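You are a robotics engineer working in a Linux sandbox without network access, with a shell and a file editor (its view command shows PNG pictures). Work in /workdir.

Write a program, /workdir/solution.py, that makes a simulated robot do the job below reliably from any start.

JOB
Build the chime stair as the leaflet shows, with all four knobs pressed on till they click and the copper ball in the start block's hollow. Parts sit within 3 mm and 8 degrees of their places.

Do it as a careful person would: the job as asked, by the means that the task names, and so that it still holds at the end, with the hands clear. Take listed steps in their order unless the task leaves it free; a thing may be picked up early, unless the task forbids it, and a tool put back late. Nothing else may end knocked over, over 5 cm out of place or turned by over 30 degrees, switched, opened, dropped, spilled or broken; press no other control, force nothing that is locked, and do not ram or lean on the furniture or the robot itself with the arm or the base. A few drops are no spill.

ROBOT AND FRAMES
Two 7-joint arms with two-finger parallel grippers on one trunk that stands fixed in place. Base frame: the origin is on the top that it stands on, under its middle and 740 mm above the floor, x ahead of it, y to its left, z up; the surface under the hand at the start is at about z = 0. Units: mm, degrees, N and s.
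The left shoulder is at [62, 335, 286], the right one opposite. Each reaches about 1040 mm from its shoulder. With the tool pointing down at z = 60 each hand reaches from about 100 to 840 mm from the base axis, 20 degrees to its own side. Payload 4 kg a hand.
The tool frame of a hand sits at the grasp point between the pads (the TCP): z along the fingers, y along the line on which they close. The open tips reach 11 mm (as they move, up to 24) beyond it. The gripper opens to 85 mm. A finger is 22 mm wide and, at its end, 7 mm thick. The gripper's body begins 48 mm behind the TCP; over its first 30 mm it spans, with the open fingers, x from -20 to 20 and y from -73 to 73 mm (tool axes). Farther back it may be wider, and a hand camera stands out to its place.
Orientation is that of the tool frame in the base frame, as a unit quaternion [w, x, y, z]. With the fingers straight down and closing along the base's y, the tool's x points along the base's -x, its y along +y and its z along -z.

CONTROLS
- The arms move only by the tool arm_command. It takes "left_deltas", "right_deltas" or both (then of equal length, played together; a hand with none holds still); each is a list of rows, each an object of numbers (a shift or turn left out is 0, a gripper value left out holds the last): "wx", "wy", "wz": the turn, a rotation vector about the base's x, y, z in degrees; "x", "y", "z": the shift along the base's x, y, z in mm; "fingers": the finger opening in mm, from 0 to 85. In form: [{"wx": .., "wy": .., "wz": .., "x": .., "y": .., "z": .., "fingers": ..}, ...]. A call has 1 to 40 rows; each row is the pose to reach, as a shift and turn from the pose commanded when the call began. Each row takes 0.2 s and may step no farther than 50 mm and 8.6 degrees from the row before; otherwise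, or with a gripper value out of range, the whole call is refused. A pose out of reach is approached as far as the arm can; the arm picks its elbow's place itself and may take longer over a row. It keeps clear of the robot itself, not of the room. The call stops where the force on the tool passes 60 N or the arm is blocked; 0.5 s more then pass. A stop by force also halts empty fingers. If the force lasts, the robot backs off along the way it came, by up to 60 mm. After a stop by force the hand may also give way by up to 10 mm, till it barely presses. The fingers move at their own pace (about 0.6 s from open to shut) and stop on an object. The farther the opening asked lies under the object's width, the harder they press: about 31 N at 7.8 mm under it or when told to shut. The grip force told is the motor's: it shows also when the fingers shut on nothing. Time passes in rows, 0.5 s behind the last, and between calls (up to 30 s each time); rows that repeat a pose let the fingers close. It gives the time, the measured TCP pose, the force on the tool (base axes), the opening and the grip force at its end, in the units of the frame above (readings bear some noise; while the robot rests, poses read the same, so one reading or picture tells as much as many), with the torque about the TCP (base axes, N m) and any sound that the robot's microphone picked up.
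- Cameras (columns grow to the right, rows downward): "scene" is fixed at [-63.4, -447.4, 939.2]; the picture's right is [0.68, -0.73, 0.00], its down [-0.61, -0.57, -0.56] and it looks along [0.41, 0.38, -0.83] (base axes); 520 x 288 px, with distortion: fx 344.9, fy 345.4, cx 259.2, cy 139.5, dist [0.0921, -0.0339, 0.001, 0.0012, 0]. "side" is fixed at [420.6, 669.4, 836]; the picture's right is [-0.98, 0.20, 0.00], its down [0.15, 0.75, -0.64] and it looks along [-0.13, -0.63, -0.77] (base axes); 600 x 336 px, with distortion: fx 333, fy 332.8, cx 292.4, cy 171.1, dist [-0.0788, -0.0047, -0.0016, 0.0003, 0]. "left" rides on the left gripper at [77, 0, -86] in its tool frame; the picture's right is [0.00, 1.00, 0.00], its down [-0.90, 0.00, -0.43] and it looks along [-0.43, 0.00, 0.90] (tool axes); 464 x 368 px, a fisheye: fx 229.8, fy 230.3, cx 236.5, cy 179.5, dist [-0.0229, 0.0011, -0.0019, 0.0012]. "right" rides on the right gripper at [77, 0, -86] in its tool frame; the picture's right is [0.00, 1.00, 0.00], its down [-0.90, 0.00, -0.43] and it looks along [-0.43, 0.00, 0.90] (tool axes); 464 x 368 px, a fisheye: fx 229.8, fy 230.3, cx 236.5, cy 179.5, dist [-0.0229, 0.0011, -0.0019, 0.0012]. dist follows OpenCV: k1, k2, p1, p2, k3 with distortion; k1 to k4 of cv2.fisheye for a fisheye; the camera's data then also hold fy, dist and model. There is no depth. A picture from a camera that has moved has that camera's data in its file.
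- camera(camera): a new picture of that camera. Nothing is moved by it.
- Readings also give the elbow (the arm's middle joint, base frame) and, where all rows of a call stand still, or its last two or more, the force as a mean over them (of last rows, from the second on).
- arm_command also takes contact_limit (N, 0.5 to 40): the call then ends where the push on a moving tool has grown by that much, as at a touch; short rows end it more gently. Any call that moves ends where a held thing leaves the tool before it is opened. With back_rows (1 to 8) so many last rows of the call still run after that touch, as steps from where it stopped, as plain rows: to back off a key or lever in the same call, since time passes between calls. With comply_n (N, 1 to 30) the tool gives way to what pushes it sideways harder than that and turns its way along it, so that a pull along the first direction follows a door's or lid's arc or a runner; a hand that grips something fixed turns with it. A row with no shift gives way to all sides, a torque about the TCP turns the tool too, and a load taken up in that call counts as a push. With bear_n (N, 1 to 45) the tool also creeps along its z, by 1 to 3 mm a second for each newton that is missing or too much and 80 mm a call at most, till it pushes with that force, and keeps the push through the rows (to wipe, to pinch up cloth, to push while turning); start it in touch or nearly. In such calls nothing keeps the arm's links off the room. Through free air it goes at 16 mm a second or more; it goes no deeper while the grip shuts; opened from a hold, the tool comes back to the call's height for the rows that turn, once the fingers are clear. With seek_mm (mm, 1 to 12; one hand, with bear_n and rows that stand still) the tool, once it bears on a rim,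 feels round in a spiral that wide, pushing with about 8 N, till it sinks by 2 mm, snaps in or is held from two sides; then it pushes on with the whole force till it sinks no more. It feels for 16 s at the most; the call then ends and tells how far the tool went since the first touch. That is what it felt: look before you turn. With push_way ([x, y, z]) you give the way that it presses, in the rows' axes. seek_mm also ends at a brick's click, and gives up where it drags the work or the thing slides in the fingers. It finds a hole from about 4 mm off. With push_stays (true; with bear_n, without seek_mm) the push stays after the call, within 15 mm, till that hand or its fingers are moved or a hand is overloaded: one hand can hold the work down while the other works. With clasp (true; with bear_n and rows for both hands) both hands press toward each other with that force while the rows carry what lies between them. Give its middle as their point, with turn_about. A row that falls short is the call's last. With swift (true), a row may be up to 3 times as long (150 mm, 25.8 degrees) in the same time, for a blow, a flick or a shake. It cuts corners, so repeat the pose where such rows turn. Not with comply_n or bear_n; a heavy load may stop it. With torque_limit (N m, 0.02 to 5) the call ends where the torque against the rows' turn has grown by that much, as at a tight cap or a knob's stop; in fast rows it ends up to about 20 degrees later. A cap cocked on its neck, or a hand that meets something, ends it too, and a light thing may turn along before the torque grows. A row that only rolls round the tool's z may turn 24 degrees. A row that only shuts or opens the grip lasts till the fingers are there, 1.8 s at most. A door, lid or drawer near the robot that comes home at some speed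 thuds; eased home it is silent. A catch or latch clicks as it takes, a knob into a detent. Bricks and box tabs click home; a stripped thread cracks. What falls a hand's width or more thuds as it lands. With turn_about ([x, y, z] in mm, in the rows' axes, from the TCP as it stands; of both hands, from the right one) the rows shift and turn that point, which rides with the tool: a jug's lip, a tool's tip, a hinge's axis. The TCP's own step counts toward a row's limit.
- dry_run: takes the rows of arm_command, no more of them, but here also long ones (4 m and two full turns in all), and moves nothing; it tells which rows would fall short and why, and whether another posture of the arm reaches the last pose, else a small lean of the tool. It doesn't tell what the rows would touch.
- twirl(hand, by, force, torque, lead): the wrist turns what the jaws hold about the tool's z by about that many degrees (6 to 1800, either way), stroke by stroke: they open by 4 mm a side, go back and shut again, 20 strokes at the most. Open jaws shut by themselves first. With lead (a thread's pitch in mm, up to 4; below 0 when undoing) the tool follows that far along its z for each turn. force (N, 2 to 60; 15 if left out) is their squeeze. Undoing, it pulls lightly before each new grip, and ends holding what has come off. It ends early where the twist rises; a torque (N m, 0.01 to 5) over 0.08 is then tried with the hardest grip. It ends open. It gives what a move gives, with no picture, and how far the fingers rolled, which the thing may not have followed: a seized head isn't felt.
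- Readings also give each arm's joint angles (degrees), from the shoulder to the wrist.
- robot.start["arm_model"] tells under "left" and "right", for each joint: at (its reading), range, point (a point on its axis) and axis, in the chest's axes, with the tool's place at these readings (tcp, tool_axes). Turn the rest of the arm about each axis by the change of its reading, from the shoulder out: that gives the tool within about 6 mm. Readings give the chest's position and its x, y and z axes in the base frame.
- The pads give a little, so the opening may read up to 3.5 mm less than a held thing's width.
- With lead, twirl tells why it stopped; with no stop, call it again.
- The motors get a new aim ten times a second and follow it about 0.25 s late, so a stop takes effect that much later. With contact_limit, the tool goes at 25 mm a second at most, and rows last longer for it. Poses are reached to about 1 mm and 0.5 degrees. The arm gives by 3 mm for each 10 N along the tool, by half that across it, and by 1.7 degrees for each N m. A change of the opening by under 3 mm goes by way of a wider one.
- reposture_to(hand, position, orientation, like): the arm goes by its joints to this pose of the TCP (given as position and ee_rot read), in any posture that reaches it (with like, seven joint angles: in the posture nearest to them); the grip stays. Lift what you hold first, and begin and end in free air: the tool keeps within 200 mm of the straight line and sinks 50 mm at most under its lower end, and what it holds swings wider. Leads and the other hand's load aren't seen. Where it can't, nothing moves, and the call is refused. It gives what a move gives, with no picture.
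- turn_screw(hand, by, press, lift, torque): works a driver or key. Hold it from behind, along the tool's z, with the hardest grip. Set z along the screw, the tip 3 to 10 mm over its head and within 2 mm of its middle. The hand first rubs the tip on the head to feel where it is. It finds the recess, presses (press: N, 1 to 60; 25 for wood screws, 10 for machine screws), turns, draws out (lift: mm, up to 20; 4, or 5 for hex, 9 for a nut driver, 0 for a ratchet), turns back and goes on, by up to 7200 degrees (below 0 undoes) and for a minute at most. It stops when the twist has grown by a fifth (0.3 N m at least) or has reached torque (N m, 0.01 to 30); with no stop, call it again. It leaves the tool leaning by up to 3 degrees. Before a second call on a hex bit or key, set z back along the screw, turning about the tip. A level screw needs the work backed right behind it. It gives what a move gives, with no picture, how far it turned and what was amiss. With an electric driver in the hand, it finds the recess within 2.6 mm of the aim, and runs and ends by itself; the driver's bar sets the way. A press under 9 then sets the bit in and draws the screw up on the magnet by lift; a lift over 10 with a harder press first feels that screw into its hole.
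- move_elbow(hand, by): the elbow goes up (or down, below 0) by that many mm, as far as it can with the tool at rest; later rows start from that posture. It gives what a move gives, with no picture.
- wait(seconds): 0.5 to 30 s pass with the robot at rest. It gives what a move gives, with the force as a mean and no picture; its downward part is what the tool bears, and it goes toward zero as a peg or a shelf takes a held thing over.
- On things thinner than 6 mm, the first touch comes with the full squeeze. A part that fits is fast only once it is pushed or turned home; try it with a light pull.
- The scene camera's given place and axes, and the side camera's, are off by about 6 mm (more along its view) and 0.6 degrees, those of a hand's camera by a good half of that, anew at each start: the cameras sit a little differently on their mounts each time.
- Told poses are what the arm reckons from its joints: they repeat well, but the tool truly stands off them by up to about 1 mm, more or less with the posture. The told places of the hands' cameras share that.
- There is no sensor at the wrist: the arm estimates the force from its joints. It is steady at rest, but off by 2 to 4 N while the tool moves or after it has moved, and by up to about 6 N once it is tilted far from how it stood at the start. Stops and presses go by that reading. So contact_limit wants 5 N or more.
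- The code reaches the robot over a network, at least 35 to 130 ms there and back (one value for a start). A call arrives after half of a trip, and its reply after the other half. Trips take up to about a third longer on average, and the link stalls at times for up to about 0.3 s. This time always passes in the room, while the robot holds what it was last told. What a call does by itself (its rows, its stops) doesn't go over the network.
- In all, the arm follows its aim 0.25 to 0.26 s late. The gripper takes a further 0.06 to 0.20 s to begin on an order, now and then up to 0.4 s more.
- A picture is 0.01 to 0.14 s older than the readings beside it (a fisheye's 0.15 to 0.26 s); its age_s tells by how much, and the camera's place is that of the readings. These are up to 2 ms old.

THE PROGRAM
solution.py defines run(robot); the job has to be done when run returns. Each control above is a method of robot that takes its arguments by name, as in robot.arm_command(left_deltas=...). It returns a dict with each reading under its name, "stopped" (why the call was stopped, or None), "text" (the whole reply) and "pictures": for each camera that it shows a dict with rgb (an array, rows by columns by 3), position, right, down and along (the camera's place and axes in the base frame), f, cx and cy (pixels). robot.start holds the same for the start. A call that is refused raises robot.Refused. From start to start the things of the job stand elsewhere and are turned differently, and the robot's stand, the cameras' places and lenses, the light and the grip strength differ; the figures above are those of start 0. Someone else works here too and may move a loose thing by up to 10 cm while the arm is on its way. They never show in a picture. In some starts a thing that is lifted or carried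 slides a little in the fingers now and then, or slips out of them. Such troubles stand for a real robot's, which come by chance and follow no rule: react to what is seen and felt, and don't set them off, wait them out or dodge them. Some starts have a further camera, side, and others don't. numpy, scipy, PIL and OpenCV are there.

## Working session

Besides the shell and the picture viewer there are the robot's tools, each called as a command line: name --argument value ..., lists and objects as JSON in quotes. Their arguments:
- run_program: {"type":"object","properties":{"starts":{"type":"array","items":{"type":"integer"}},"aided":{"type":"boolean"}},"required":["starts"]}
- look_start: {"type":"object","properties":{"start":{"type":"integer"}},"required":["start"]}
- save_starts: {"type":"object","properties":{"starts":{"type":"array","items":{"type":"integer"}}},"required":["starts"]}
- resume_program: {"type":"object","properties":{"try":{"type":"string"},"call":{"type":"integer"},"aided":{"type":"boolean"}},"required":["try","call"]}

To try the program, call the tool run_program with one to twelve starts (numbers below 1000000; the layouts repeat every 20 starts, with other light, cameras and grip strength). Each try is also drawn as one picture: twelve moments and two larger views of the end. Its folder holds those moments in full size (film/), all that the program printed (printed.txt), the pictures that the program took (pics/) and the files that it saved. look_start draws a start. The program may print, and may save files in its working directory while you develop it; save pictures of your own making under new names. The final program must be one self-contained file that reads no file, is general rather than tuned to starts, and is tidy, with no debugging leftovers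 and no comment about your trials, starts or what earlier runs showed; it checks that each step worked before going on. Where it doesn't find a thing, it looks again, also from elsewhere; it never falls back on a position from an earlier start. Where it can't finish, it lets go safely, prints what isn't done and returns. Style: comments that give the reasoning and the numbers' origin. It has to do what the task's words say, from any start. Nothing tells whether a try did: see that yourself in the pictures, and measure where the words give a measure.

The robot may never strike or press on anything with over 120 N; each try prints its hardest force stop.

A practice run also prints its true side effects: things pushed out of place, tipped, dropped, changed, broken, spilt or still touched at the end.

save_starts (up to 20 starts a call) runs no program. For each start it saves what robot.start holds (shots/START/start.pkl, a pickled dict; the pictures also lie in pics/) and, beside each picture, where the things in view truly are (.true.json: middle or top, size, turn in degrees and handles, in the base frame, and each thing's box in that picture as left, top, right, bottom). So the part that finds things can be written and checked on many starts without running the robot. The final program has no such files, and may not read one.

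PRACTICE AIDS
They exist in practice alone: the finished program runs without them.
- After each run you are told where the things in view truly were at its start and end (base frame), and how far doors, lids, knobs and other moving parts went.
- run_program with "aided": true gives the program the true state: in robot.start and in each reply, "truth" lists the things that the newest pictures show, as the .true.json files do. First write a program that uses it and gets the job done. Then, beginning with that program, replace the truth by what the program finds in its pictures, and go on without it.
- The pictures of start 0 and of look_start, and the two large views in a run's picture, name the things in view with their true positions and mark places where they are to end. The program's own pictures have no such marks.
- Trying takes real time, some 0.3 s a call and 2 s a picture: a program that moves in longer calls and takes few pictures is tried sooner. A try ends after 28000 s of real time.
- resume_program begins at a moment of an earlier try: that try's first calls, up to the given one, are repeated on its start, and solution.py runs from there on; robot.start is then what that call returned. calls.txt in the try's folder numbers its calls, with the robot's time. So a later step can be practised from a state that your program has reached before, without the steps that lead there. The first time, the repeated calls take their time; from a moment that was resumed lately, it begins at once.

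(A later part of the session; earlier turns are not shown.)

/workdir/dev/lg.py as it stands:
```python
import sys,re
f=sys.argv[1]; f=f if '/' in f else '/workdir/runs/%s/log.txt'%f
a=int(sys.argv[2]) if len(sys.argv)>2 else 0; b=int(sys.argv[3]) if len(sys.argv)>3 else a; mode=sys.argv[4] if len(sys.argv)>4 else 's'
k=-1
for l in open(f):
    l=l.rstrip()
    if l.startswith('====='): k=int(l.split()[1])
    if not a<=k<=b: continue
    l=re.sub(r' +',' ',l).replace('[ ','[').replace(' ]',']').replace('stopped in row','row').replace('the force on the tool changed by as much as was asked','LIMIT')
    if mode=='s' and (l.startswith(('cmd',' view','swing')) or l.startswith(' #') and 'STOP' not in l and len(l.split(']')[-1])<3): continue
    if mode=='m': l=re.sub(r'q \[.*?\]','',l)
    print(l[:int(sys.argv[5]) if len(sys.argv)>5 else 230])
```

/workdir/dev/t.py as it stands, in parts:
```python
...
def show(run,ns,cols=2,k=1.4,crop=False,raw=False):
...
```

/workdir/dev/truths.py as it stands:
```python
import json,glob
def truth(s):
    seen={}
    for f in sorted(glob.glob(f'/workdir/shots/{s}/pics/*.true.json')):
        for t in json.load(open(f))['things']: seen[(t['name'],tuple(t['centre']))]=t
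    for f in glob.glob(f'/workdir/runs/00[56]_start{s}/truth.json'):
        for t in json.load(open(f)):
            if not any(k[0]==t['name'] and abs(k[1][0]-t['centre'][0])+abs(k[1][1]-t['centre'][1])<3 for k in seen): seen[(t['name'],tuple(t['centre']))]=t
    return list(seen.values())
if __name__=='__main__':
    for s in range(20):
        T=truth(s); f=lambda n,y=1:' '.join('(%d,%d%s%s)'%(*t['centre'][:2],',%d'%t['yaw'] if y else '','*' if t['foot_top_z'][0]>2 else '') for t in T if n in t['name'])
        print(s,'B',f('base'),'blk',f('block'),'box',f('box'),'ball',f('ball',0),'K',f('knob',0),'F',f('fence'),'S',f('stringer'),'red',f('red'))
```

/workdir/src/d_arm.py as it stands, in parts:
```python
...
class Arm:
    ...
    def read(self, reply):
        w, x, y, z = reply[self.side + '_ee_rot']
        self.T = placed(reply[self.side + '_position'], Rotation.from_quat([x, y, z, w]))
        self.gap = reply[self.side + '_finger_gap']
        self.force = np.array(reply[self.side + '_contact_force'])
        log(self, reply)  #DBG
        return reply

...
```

View /workdir/pics/a.png

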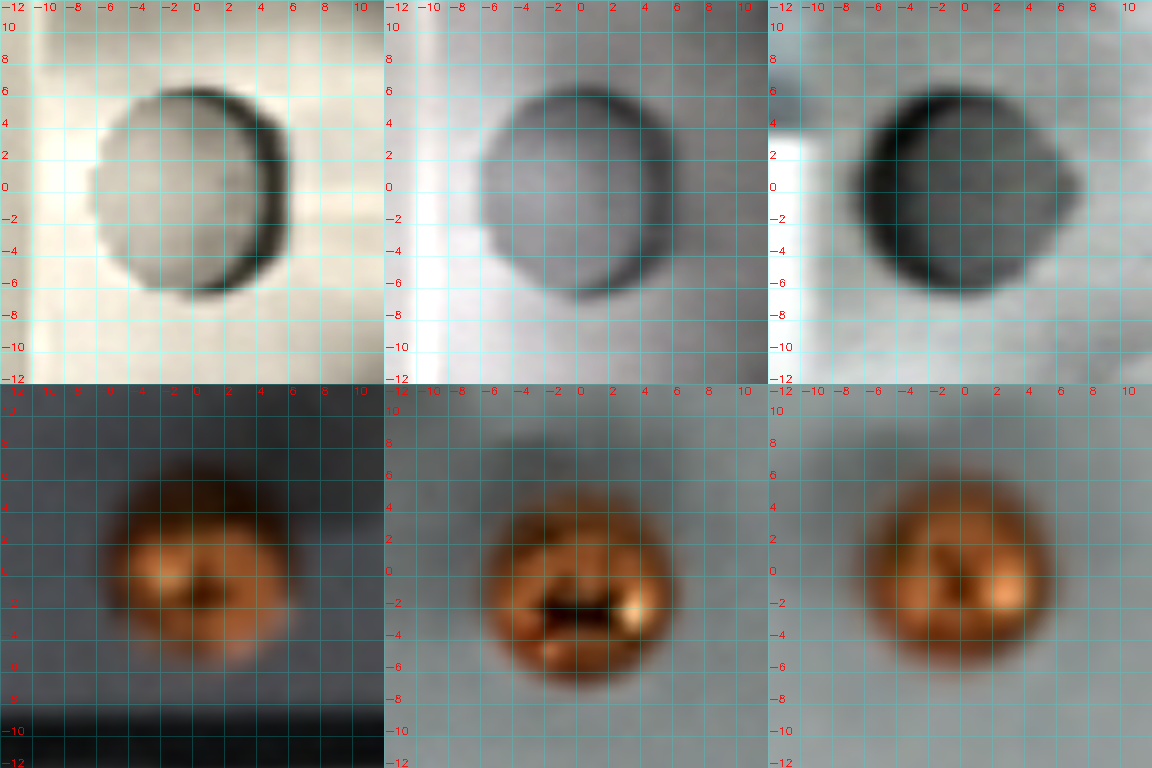

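```bash
cd /workdir; python3 dev/lg.py 008_start9 5 6 m 220 | grep -v -E '^cmd' | sed -n '8,62p'
```

```text
spot yellow bar
find [((0.81), [298.8, 274.7, 13.0], 90.7), ((0.62), [282.2, 274.5, 13.0], 90.7)] next [(0.06)]
plan yellow bar right 5.3 [0. 0. 17.05 127.28 -127.28 -0.] (-90, 0, 7) None
swing [370. 481. 260.] -90 [-26. 8. 0. 107. 0. 65. 116.]
 #200 t385/658 l [370. 481. 260.] F [-0.8 -0.2 0.5] gap 85.0 
 #201 t386/660 r [330.3 -329.9 259.6] F [1.3 0.6 0.6] gap 35.5 
swing [299. 275. 151.] -179 [68. 55. 0. 48. -0. 77. 112.]
 #202 t390/665 r [298.6 274.9 150.6] F [3. -0.2 1.3] gap 35.5 
 #203 t391/666 r [299.2 274.9 118.3] F [2.3 0. 3.1] gap 35.5 
 #204 t392/667 r [299.2 274.9 118.6] F [2.1 -0.1 2.7] gap 35.5 
 view 37
sight yellow bar 0.89 [-2.62 0.84 -0.15 0.01 -0.01 -0.33] [299.64 277.33 12.85 0. -0. -89.63]
 #206 t396/672 r [299.1 277.2 53.9] F [0.7 -0.1 1.9] gap 35.5 
 #207 t397/673 r [299.1 277.1 54.5] F [0.7 -0.3 1.7] gap 35.5 
 view 38
sight yellow bar 0.88 [0.13 0.03 0.19 0.02 0. 0.03] [299.67 277.2 13.05 0.02 -0.02 -89.61]
 #209 t398/676 r [300.3 277.1 51.1] F [1.7 0.6 1.6] gap 35.5 
 #210 t400/679 r [299.3 277.2 32.] F [0.4 -0.3 6.3] gap 35.9 
 #211 t401/681 r [299.3 277.3 31.9] F [0.6 -1.3 7.7] gap 35.9 
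 #212 t402/682 r [299.3 277.4 31.9] F [-0.9 -1.2 10.3] gap 35.9 
 #213 t403/684 r [299.4 277.5 31.8] F [-1.2 -1.6 11.5] gap 36.3 
 #214 t404/686 r [299.4 277.6 31.8] F [-1.3 -2. 12.9] gap 36.3 
 #215 t406/689 r [301.3 278. 33.1] F [-0.2 -2.4 13.4] gap 21.8 
 #216 t408/693 r [300.6 276.3 40.4] F [1.2 0. -1.2] gap 21.8 
 #217 t409/696 r [300.6 276.1 164.] F [1.7 0.6 0.2] gap 21.8 
swing [239. 93. 164.] 60 [67. 29. 0. 96. -0. 55. -7.]
 #218 t416/707 r [238.9 92.8 164.1] F [1.3 1. 0.5] gap 21.8 
 #219 t417/709 r [238.8 93. 126.1] F [2.2 0.6 1.3] gap 21.8 
 #220 t418/711 r [238.8 93. 126.3] F [2.1 0.7 1.3] gap 21.8 
 view 39
line_up 0.65 0.78 work [-0.92 -0.25 0. -0.04 -0.03 -0.18] load [-2.19 0.29 0.18 0. -0.91 -0.19] off [0.89 2.33 40.06 0.93 0.14 0.15]
 #222 t420/715 r [240.6 94.2 101.8] F [2. -0.8 0.8] gap 21.8 
 #223 t421/717 r [240.6 94.4 101.9] F [1.9 -0.8 0.7] gap 21.8 
 view 40
line_up 0.65 0.82 work [0.01 -0.34 0. -0.1 0.04 0.03] load [-0.28 0.01 0.28 0.01 0.03 -0.03] off [-0.07 0.43 15.35 -0.02 0.01 0.17]
 #225 t422/720 r [240.7 94.5 98.7] F [1.3 -0.4 1.4] gap 21.8 
 #226 t423/722 r [240.7 94.5 98.8] F [1.2 -0.3 1.3] gap 21.8 
 #227 t424/723 r [240.7 94.5 98.8] F [1.2 -0.2 1.3] gap 21.8 
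 #228 t425/724 r [241.2 95.1 97.8] F [1.2 0.2 1.4] gap 21.8 
 #229 t426/726 r [241.3 95.2 98.5] F [1.5 0. 0.7] gap 21.8 
aligned [-0.27 -0.59 11.95 0.01 -0. 0.16]
 #230 t428/729 r [241.1 95.2 92.6] F [1.7 0.2 2.7] gap 21.8 
descended [-0.12 -0.46 6.05 0.07 0.1 0.16]
 #231 t429/732 r [241.2 95.3 92.7] F [1.6 0.3 2.4] gap 31.6 
 #232 t431/733 r [240.6 94.9 147.8] F [1.3 -0.1 -0.4] gap 31.6 
 #233 t432/734 r [240.6 94.8 147.5] F [1.2 -0.3 -0.2] gap 31.6 
 view 41
inspect yellow bar 0.87 [-0.16 0.39 -0.6 0.68 0.21 -0.24] work [0.03 0.15 0.08 -0.04 0.01 -0.07]
inspect yellow bar 0.87 [-0.14 0.35 0.02 0.02 0. -0.24] work [0.03 0.15 0.08 -0.04 0.01 -0.07]
 #235 t434/738 r [241.4 94.1 107.5] F [1.6 -0.3 1.2] gap 0.0 
 #236 t437/741 r [241.7 94.7 94.5] F [1.1 1. 4.9] gap 0.0 
felt [0.93 0.55 -0.61] [1.1 1. 4.9]
 #237 t438/743 r [241.3 94. 113.6] F [1.3 -0.7 -0.6] gap 0.0 
===== 6 orange bar call 237 t 438.2
plan orange bar left 7.0 [-0. 0. 23.05 127.28 127.28 0.] (90, 0, 1) None
```

```bash
cd /workdir; python3 dev/lg.py 008_start9 -1 -1 s 200 | grep -A1 -E 'spot (yel|ora|red|str)' | grep find; python3 dev/lg.py 008_start9 6 6 m 180 | grep -v -E '^cmd' | sed -n '1,32p'; python3 - <<'E'
exec(open('/workdir/dev/t.py').read())
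show('008_start9',[1,7,36,42],cols=2,k=1.3)
E
```

```text
find [((0.7), [421.4, 403.4, 4.0], -89.4), ((0.68), [475.2, 404.1, 4.2], -89.3)] next [(0.44)]
find [] next [(0.27)]
find [((0.84), [298.5, 527.2, 14.7], 90.2)] next [(0.47)]
find [((0.74), [299.5, 377.4, 13.6], 90.4)] next [(0.5)]
===== 6 orange bar call 237 t 438.2
plan orange bar left 7.0 [-0. 0. 23.05 127.28 127.28 0.] (90, 0, 1) None
 #238 t440/745 r [240.9 94.2 150.7] F [1.3 0. 0.9] gap 0.0 
 #239 t441/746 r [240.9 94.3 150.5] F [1.5 -0.2 1.] gap 85.0 
swing [330. -330. 260.] 90 [0. -2. 0. 118. 0. 64. 90.]
 #240 t447/753 r [330.2 -329.7 259.7] F [2.1 1.7 0.9] gap 85.0 
 #241 t448/754 l [370. 481. 259.9] F [0.1 -0.2 0.6] gap 35.1 
swing [298. 527. 151.] 0 [-40. 14. 0. 124. 0. 42. 39.]
 #242 t452/758 l [298.3 527.3 151.] F [-0.6 -0.5 -0.2] gap 35.1 
 #243 t453/759 l [298.3 527.2 126.7] F [-0.3 0.2 -0.8] gap 35.1 
 #244 t454/760 l [298.3 527.1 126.6] F [0.4 -0.3 -0.8] gap 35.1 
 view 42
sight orange bar 0.15 [3.72 2.36 -1.77 0.02 0.02 -0.01] [300.85 523.48 12.94 0. -0. -89.8]
spot orange bar
find [((0.9), [300.8, 536.4, 12.9], 90.5), ((0.65), [287.7, 536.3, 12.9], 90.5), ((0.59), [334.4, 536.7, 12.9], 90.4), ((0.54), [265.6, 536.2, 12.9], 90.4)] next []
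TROUBLE orange bar it is not where it was
plan orange bar left 2.0 [-0. 0. 17.05 127.28 127.28 0.] (90, 0, 7) None
 #246 t456/763 l [298.8 526.7 162.5] F [-0.3 -0.9 0.1] gap 35.1 
swing [301. 536. 163.] 0 [-41. 13. 0. 122. -0. 45. 40.]
 #247 t457/764 l [300.4 536.4 162.7] F [-0.2 -0.1 0.3] gap 35.1 
 #248 t458/765 l [301.3 535.8 119.3] F [0.4 -0.7 0.5] gap 35.1 
 #249 t459/766 l [301.1 536. 119.4] F [0.3 -0.8 0.5] gap 35.1 
 view 43
sight orange bar 0.89 [0.36 0.01 -0.08 -0.02 0. 0.06] [300.77 536.08 12.77 0. -0. -89.48]
 #251 t463/772 l [300.8 536.4 53.6] F [-0.4 0. -0.5] gap 35.1 
 #252 t464/773 l [301. 536.5 53.9] F [-0.8 0.2 -0.4] gap 35.1 
 view 44
sight orange bar 0.89 [0.16 -0.17 0.19 -0.06 0. -0.04] [300.6 535.92 12.97 -0.04 0.05 -89.53]
 #254 t465/775 l [300.2 535.9 51.] F [-0.7 0.4 -0.7] gap 35.1 
 #255 t467/778 l [300.9 536.6 32.9] F [-1.3 0.9 1.3] gap 35.1  STOP row 8 (left hand): LIMIT; the c
TROUBLE orange bar the fingers met something
plan orange bar left 1.4 [-0. 0. 17.05 127.28 127.28 0.] (90, 0, 7) None
```

View /workdir/pics/a.png

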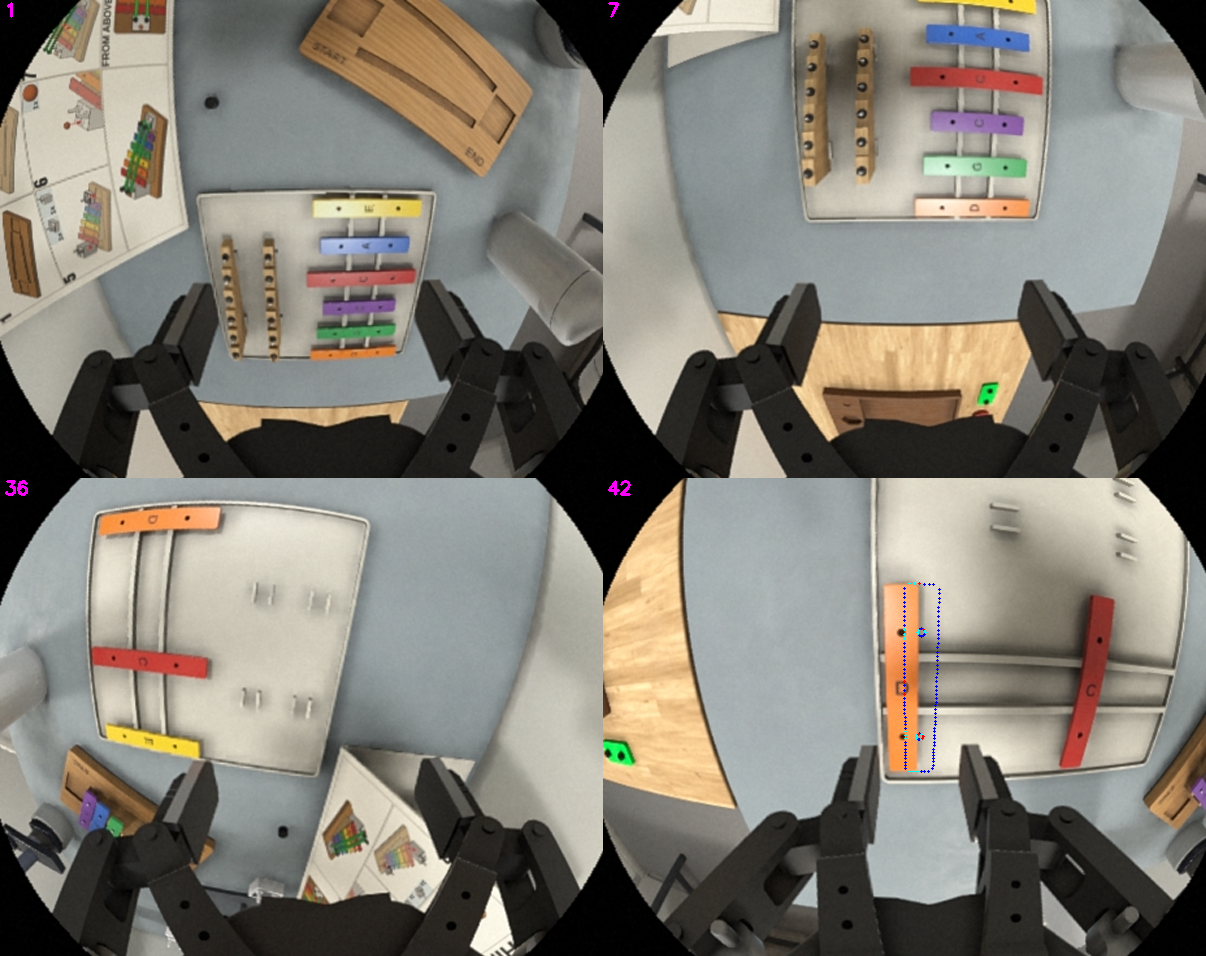

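```bash
cd /workdir && ls && wc -l src/*.py
```

```text
dev
pics
runs
shots
solution.py
src
start0
tools_show.py
   75 src/a_frames.py
  374 src/b_shapes.py
  248 src/c_vision.py
  112 src/d_arm.py
  156 src/e_parts.py
  108 src/f_scene.py
  447 src/g_job.py
   58 src/y_dev.py
 1578 total
```

```bash
cd /workdir && cat src/a_frames.py src/b_shapes.py
```

```text
"""Build the chime stair with two arms and their hand cameras.

Every part is an edge model. It is found by sweeping that model over the pictures and
measured by fitting it to their edges. Just above its seat, the held part and the work are
measured in one picture, so that the errors of arm and camera cancel; force does the rest.

Lengths are in mm, angles in degrees, forces in N. Poses are 4 x 4 matrices. The parts'
sizes were measured by fitting these same models to close pictures from many sides.
"""
import collections
import functools
import itertools
import math

import cv2
import numpy as np
from numpy.linalg import inv, norm
from scipy.spatial.transform import Rotation


# ---------------------------------------------------------------- poses

X, Y, Z = np.eye(3)


def placed(position, rotation):
    T = np.eye(4)
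    T[:3, :3], T[:3, 3] = rotation.as_matrix(), position
    return T


def pose(x=0.0, y=0.0, z=0.0, wx=0.0, wy=0.0, wz=0.0):
    """The pose with this shift and this rotation vector."""
    return placed((x, y, z), Rotation.from_rotvec([wx, wy, wz], degrees=True))


def numbers(T):
    """The inverse of pose()."""
    return np.r_[T[:3, 3], Rotation.from_matrix(T[:3, :3]).as_rotvec(degrees=True)]


def apply(T, points):
    return np.asarray(points, float) @ T[:3, :3].T + T[:3, 3]


def raised(T, height):
    return pose(z=height) @ T


def heading(T):
    """The direction of a pose's x axis, seen from above."""
    return math.degrees(math.atan2(T[1, 0], T[0, 0]))


def levelled(T, z):
    return pose(T[0, 3], T[1, 3], z, wz=heading(T))


def apart(A, B):
    """The level distance between two poses."""
    return norm(A[:2, 3] - B[:2, 3])


def wrap(angle):
    return (angle + 180) % 360 - 180


def unit(v):
    return v / (norm(v, axis=-1, keepdims=True) + 1e-12)


def spoke(angle):
    return np.array([math.cos(math.radians(angle)), math.sin(math.radians(angle)), 0.0])


# ---------------------------------------------------------------- shapes

# An edge lies between a face and its neighbour. An OUTLINE shows only while the neighbour is
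# turned away from the camera, a CREASE only while it is not, and a RIM in both cases.
OUTLINE, RIM, CREASE = -1, 0, 1

# Tints: the mix of red, green and blue in which a face stands out from what is beside it.
LIGHT = (0.33, 0.33, 0.33)
DARK = (-0.33, -0.33, -0.33)
PLANK = (1.0, 0.0, -0.3)
WOOD = (0.8, 0.0, -0.8)
GREEN = (-0.5, 1.0, -0.5)
COPPER = (1.0, -0.2, -0.8)


class Shape:
    """Points on a thing's edges, for the cameras, and boxes that fill it, for hiding and
    for collisions. The origin is under its middle. It looks the same after `period` degrees."""

    def __init__(self, period=360, convex=False):
        self.period = period
        self.convex = convex                # if so, it can't hide an edge that faces the camera
        self.edges = np.zeros((0, 13))      # point, face's normal, neighbour's normal, tint, kind
        self.solids = []                    # (pose, half sizes)
        self.hue = None                     # in degrees, where only its colour tells it from others

    def dot(self, point, face, neighbour, tint, kind):
        self.edges = np.vstack([self.edges, np.r_[point, face, neighbour, tint, kind]])

    def line(self, a, b, face, neighbour, tint, kind, spacing=3.0):
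        a, b = np.asarray(a, float), np.asarray(b, float)
        count = max(1, round(norm(b - a) / spacing) - 1)
        for k in range(1, count + 1):
            self.dot(a + (b - a) * k / (count + 1), face, neighbour, tint, kind)

    def rectangle(self, T, a, b, tint, kind, hollow=False, inset=0.0, spacing=3.0):
        """The edge of a face 2a by 2b in the xy plane of T, or of a hollow in that plane."""
        for out, along, far, half in ((X, Y, a, b), (Y, X, b, a)):
            for s in (-1, 1):
                ends = apply(T, [s * far * out + e * (half - inset) * along for e in (-1, 1)])
                outward = T[:3, :3] @ out * (-s if hollow else s)
                self.line(*ends, T[:3, 2], outward, tint, kind, spacing)

    def ring(self, centre, radius, tint, kind, hollow=False, count=16):
        for out in map(spoke, np.arange(count) * 360 / count):
            self.dot(centre + radius * out, Z, -out if hollow else out, tint, kind)

    def solid(self, xs, ys, zs, T=np.eye(4)):
        spans = np.array([xs, ys, zs], float)
        self.solids.append((T @ pose(*spans.mean(1)), np.ptp(spans, axis=1) / 2))

    def brick(self, a, b, height, tint, creases=None):
        """A box 2a by 2b that stands on the origin."""
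        self.rectangle(pose(z=height), a, b, tint, OUTLINE)
        if creases:
            self.rectangle(pose(z=height), a, b, creases, CREASE)
        for angle, far, half in ((0, a, b), (90, b, a), (180, a, b), (270, b, a)):
            side = pose(wz=angle) @ pose(far, 0, height / 2, wy=90)
            self.rectangle(side, height / 2, half, tint, OUTLINE)

    def drum(self, x, y, radius, bottom, top, tint=None, lid=True, foot=False):
        """An upright cylinder: as a prism of 24 sides for its edges, and of 8 for its solid."""
        if radius < 4:
            self.solid((x - radius, x + radius), (y - radius, y + radius), (bottom, top))
        else:
            a, b = radius * 0.92, radius * 0.38
            for angle in (0, 45, 90, 135):
                self.solid((-a, a), (-b, b), (bottom, top), pose(x, y, wz=angle))
        if tint is None:
            return
        for angle in range(0, 360, 15):
            out = spoke(angle)
            low, high = (np.array([x, y, z]) + radius * out for z in (bottom, top))
            for s in (-7.5, 7.5):
                self.line(low, high, spoke(angle + s), spoke(angle - s), tint, OUTLINE, 2.5)
            if foot:
                self.dot(low, out, -Z, tint, OUTLINE)
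        if lid:
            self.ring((x, y, top), radius, tint, OUTLINE, count=24 if radius > 4 else 12)

    def add(self, other, T):
        """Make another shape, at T, a piece of this one."""
        edges = other.edges.copy()
        edges[:, :3] = apply(T, edges[:, :3])
        for k in (3, 6):
            edges[:, k:k + 3] = edges[:, k:k + 3] @ T[:3, :3].T
        self.edges = np.vstack([self.edges, edges])
        self.solids += [(T @ S, half) for S, half in other.solids]

    def facing(self, eye):
        """The edge points that are turned so as to show from `eye`."""
        sight = eye - self.edges[:, :3]
        face = (sight * self.edges[:, 3:6]).sum(1)
        neighbour = (sight * self.edges[:, 6:9]).sum(1)
        return self.edges[(face > 0) & (neighbour * self.edges[:, 12] >= 0)]

    def skin(self):
        """Points all over the solids, close together on the small ones."""
        points = []
        for T, half in self.solids:
            spacing = np.clip(half.min(), 4, 12)
            axes = [np.linspace(-h, h, 2 + int(2 * h / spacing)) for h in half]
            grid = np.stack(np.meshgrid(*axes), -1).reshape(-1, 3)
            points.append(apply(T, grid[(np.abs(grid) > half - 1e-6).any(1)]))
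        return np.vstack(points)


class Sphere(Shape):
    def __init__(self, radius, tint):
        super().__init__(period=0, convex=True)
        self.radius = radius
        self.ring((0, 0, radius), radius, tint, RIM, count=24)
        self.drum(0, 0, radius, 0, 2 * radius)

    def facing(self, eye):
        """A ball's outline is the ring that lies across the line of sight."""
        sight = unit(eye - self.radius * Z)
        across = unit(np.cross(sight, [0.6, 0.8, 0.0]))
        edges = self.edges.copy()
        edges[:, 6:9] = self.edges[:, 6:8] @ np.array([across, np.cross(sight, across)])
        edges[:, 3:6] = sight
        edges[:, :3] = self.radius * (Z + edges[:, 6:9])
        return edges


BASE_TOP = 22.0
SEAT = 16.0             # height of the floors of grooves and pockets
TRAY_FLOOR, TRAY_RIM, RAILS = 4.0, 10.5, 13.0
STEP = 27.0             # length of a stringer's step; each is 8 lower than the last
WASHER = 2.0            # a bar rests on washers this high
GROOVES = [pose(0, s * 35.3, SEAT, wz=-s * 4.88) for s in (-1, 1)]
BAR_LENGTHS = (150.0, 141.6, 133.6, 122.5, 115.7, 106.1)
BAR_COLOURS = {         # hue and tint
    'red': (2, (1.0, -0.5, -0.5)), 'orange': (27, (0.8, 0.0, -0.8)),
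    'yellow': (53, (0.5, 0.5, -1.0)), 'green': (136, (-0.8, 0.8, 0.0)),
    'blue': (220, (-0.8, 0.0, 0.8)), 'purple': (272, (0.2, -0.9, 0.7))}
EYES = (np.array([-98.0, 0, 57]), np.array([98.0, 0, 0]))       # undersides of a fence's eyes
EYE_HEIGHT = 14.0


def step_top(k):
    return 64.0 - 8 * k


def base_shape():
    """x runs from START to END; the grooves draw together towards END."""
    shape = Shape()
    top = pose(z=BASE_TOP)
    shape.rectangle(top, 134.5, 74.5, PLANK, RIM, inset=6, spacing=5)
    for groove in GROOVES:
        shape.rectangle(raised(groove, BASE_TOP - SEAT), 81.5, 6.35, PLANK, RIM, hollow=True)
    shape.rectangle(top @ pose(-106), 22.4, 25.45, PLANK, RIM, hollow=True)
    shape.rectangle(top @ pose(106), 21.4, 25.45, PLANK, RIM, hollow=True)
    shape.solid((-135, 135), (-75, 75), (0, BASE_TOP))
    return shape


def stringer_shape():
    """x runs from the high end to the low one."""
    shape = Shape()
    for k in range(6):
        top, a, b = step_top(k), (k - 3) * STEP, (k - 2) * STEP
        pin = (k - 2.5) * 27.1
        shape.solid((a, b), (-6, 6), (0, top))
        shape.drum(pin, 0, 1.7, top, top + 12)
        shape.ring((pin, 0, top + WASHER), 5.0, DARK, OUTLINE, count=12)
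        shape.ring((pin, 0, top), 5.0, DARK, CREASE, count=12)
        for side in (-Y, Y):
            shape.line((a, 0, top) + 6 * side, (b, 0, top) + 6 * side, Z, side, WOOD, OUTLINE)
            shape.line((a, 0, top) + 6 * side, (b, 0, top) + 6 * side, Z, side, PLANK, CREASE)
            shape.line((a, 0, 0) + 6 * side, (b, 0, 0) + 6 * side, side, -Z, WOOD, OUTLINE, 7)
        shape.line((b, -6, top), (b, 6, top), Z, X, PLANK, CREASE, 2)
    for end, top in ((-X, step_top(0)), (X, step_top(5))):
        foot = 81 * end
        shape.line(foot - 6 * Y, foot + 6 * Y, end, -Z, WOOD, OUTLINE, 2)
        shape.line(foot + (0, -6, top), foot + (0, 6, top), Z, end, WOOD, OUTLINE, 2)
        for side in (-Y, Y):
            for faces in ((end, side), (side, end)):
                shape.line(foot + 6 * side, foot + 6 * side + top * Z, *faces, WOOD, OUTLINE)
    shape.line((-81, -6, step_top(0)), (-81, 6, step_top(0)), Z, -X, PLANK, CREASE, 2)
    return shape


def bar_shape(k, hue, tint):
    """The bar for step k; it is long along y, and its holes match the pins on that step."""
    shape = Shape(period=180)
    shape.hue, half = hue, BAR_LENGTHS[k] / 2
    shape.brick(11, half, 5, tint)
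    shape.solid((-11, 11), (-half, half), (0, 5))
    for s in (-1, 1):
        shape.ring((0, s * (35.35 - (k - 2.5) * 2.305), 5), 2.55, DARK, RIM, count=12)
    return shape


def add_posts(shape, x, foot, collar):
    """Two posts that stand 22.5 mm over their collars."""
    for y in (-16, 16):
        shape.drum(x, y, 7, foot, collar)
        shape.ring((x, y, collar), 7, LIGHT, RIM)
        shape.drum(x, y, 3, collar, collar + 21.5, LIGHT, lid=False)
        shape.ring((x, y, collar + 22), 2.8, LIGHT, OUTLINE, count=12)


def block_shape():
    shape = Shape()
    shape.brick(22, 25, 78, LIGHT, creases=LIGHT)
    shape.solid((-22, 22), (-25, 25), (0, 78))
    shape.ring((-12, 0, 78), 6.6, LIGHT, RIM, hollow=True)
    add_posts(shape, 8, 78, 84)
    return shape


def box_shape():
    shape = Shape()
    shape.brick(21, 25, 25, LIGHT, creases=LIGHT)
    shape.rectangle(pose(z=25), 18, 22, LIGHT, RIM, hollow=True)
    for s in (-1, 1):
        shape.solid((s * 18, s * 21), (-25, 25), (0, 25))
        shape.solid((-21, 21), (s * 22, s * 25), (0, 25))
    shape.solid((-21, 21), (-25, 25), (0, 3))
    add_posts(shape, -8, 3, 27)
    return shape


def fence_shape():
    """Two eyes and, between them, a rail 8 by 8 that falls by 0.29 for each mm."""
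    shape = Shape()
    for x, y, z in EYES:
        shape.drum(x, y, 7, z, z + EYE_HEIGHT, GREEN, foot=True)
        shape.ring((x, y, z + EYE_HEIGHT), 3.4, GREEN, RIM, hollow=True, count=12)
    slope = pose(0, 0, 36, wy=math.degrees(math.atan(0.29)))
    shape.solid((-95, 95), (-4, 4), (-3.9, 3.9), slope)
    up = slope[:3, 2]
    for side in (-Y, Y):
        for level, faces in ((3.9, (up, side)), (-3.9, (side, -up))):
            ends = apply(slope, [(x, 0, level) + 4 * side for x in (-92, 92)])
            shape.line(*ends, *faces, GREEN, OUTLINE, 4)
    return shape


def fence_stand_shape():
    """The two pegs on which a fence waits; its origin is the fence's."""
    shape = Shape()
    for x, y, z in EYES:
        shape.drum(x, y, 7, -6, z - 2)
        shape.drum(x, y, 1.5, z, z + 10)
    return shape


def knob_shape():
    shape = Shape(period=0, convex=True)
    shape.drum(0, 0, 7.5, 0, 13, DARK, foot=True)
    return shape


def leaflet_shape():
    """An A3 sheet on a wedge that leans it back by 30 degrees; the origin is its foot."""
    shape = Shape()
    sheet = pose(wy=-60) @ pose(148.5)
    shape.rectangle(sheet, 148.5, 210, LIGHT, RIM, spacing=10)
    shape.edges = shape.edges[shape.edges[:, 2] < 200]
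    shape.solid((-148.5, 148.5), (-210, 210), (-120, 0), sheet)
    shape.solid((90, 200), (-210, 210), (0, 150))
    return shape


def walls_shape():
    """The two walls that meet at the table's far right corner."""
    shape = Shape()
    shape.solid((0, 300), (-300, 1500), (0, 1500))
    shape.solid((-1000, 300), (-300, 0), (0, 1500))
    return shape


def tray_shape(a, b, tint):
    """A tray 2a by 2b: a floor and a thin rim."""
    shape = Shape(period=180)
    shape.rectangle(pose(z=TRAY_RIM), a, b, tint, OUTLINE, inset=6, spacing=8)
    shape.solid((-a, a), (-b, b), (0, TRAY_FLOOR))
    for angle, far, half in ((0, a, b), (90, b, a), (180, a, b), (270, b, a)):
        side = pose(wz=angle)
        foot = apply(side, [(far, 6 - half, 0), (far, half - 6, 0)])
        shape.line(*foot, side[:3, 0], -Z, tint, OUTLINE, 8)
        shape.solid((far - 3, far), (-half, half), (0, TRAY_RIM), side)
    return shape


def pale_tray_shape():
    """Two rails run along it, on which the bars lie."""
    shape = tray_shape(143, 143, LIGHT)
    for y in (-81, -41):
        shape.solid((-140, 140), (y - 3, y + 3), (0, RAILS))
    return shape


def mounts_shape():
    """The table, the robot's trunk with its pole, and the columns of the two arms."""
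    shape = Shape()
    shape.solid((-200, 1200), (-1200, 1200), (-100, 0))
    shape.drum(0, 0, 54, 0, 140)
    shape.drum(-10, 0, 35, 0, 900)
    for y in (-330, 330):
        shape.drum(60, y, 54, 0, 340)
    return shape


def link_shape(length):
    """A link is 46 in radius; the rest is the room that one arm leaves the other."""
    shape = Shape()
    shape.drum(0, 0, 100, -60, length + 60)
    return shape


def tip_reach(gap):
    """How far the finger tips stand beyond the TCP: they swing on links 57 mm long."""
    return math.sqrt(57.15 ** 2 - (gap / 2 - 5.2) ** 2) - 32.8


@functools.lru_cache(maxsize=None)
def hand_shape(gap):
    """Gripper, camera and wrist, in the tool's frame."""
    shape = Shape()
    tip, pad = tip_reach(gap), gap / 2
    for s in (-1, 1):
        shape.solid((-11, 11), (s * pad, s * (pad + 7)), (tip - 6, tip))
        shape.solid((-11, 11), (s * pad, s * (pad + 13.5)), (tip - 40, tip - 6))
        shape.solid((-16, 16), (s * (pad + 3), s * (pad + 27)), (tip - 62, tip - 36))
        shape.solid((-20, 20), (s * (pad / 2 + 4), s * (pad / 2 + 50)), (-60, tip - 58))
    shape.solid((-20, 20), (-73, 73), (-85, -55))
    shape.solid((-56, 98), (-22, 22), (-122, -84))
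    shape.solid((-48, 80), (-48, 48), (-172, -138))
    shape.drum(0, 0, 46, -365, -80)
    return shape


class Solids:
    """The solids of several (shape, pose) pairs, ready for tests with many points."""

    def __init__(self, placed):
        solids = [(T @ S, half) for shape, T in placed for S, half in shape.solids]
        self.centre = np.array([T[:3, 3] for T, _ in solids]).reshape(-1, 3)
        self.axes = np.array([T[:3, :3] for T, _ in solids]).reshape(-1, 3, 3)
        self.half = np.array([half for _, half in solids]).reshape(-1, 3)

    def near(self, low, high):
        """Those that may reach into the box between two corners."""
        extent = np.einsum('kij,kj->ki', np.abs(self.axes), self.half)
        some = ((self.centre + extent > low) & (self.centre - extent < high)).all(1)
        return self.centre[some, None], self.axes[some], self.half[some, None]

    def clearance(self, points, enough):
        """The least distance from the points to a solid (below 0: inside), up to `enough`."""
        least = enough
        for centre, axes, half in zip(*self.near(points.min(0) - enough, points.max(0) + enough)):
            out = np.abs((points - centre) @ axes) - half
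            worst = out.max(1)
            close = worst < least
            if close.any():
                outside = norm(np.maximum(out[close], 0), axis=1)
                least = min(least, (outside + np.minimum(worst[close], 0)).min())
        return least

    def hide(self, points, eye, margin):
        """Which points are hidden from `eye` by a solid that is grown by `margin`."""
        ends = np.vstack([points, eye])
        centre, axes, half = self.near(ends.min(0) - 2, ends.max(0) + 2)
        start = (points - centre) @ axes
        way = (eye - centre) @ axes - start + 1e-9
        a, b = (-half - margin - start) / way, (half + margin - start) / way
        enter, leave = np.minimum(a, b).max(2), np.maximum(a, b).min(2)
        return ((enter < leave) & (leave > 0) & (enter < 1)).any(0)
```

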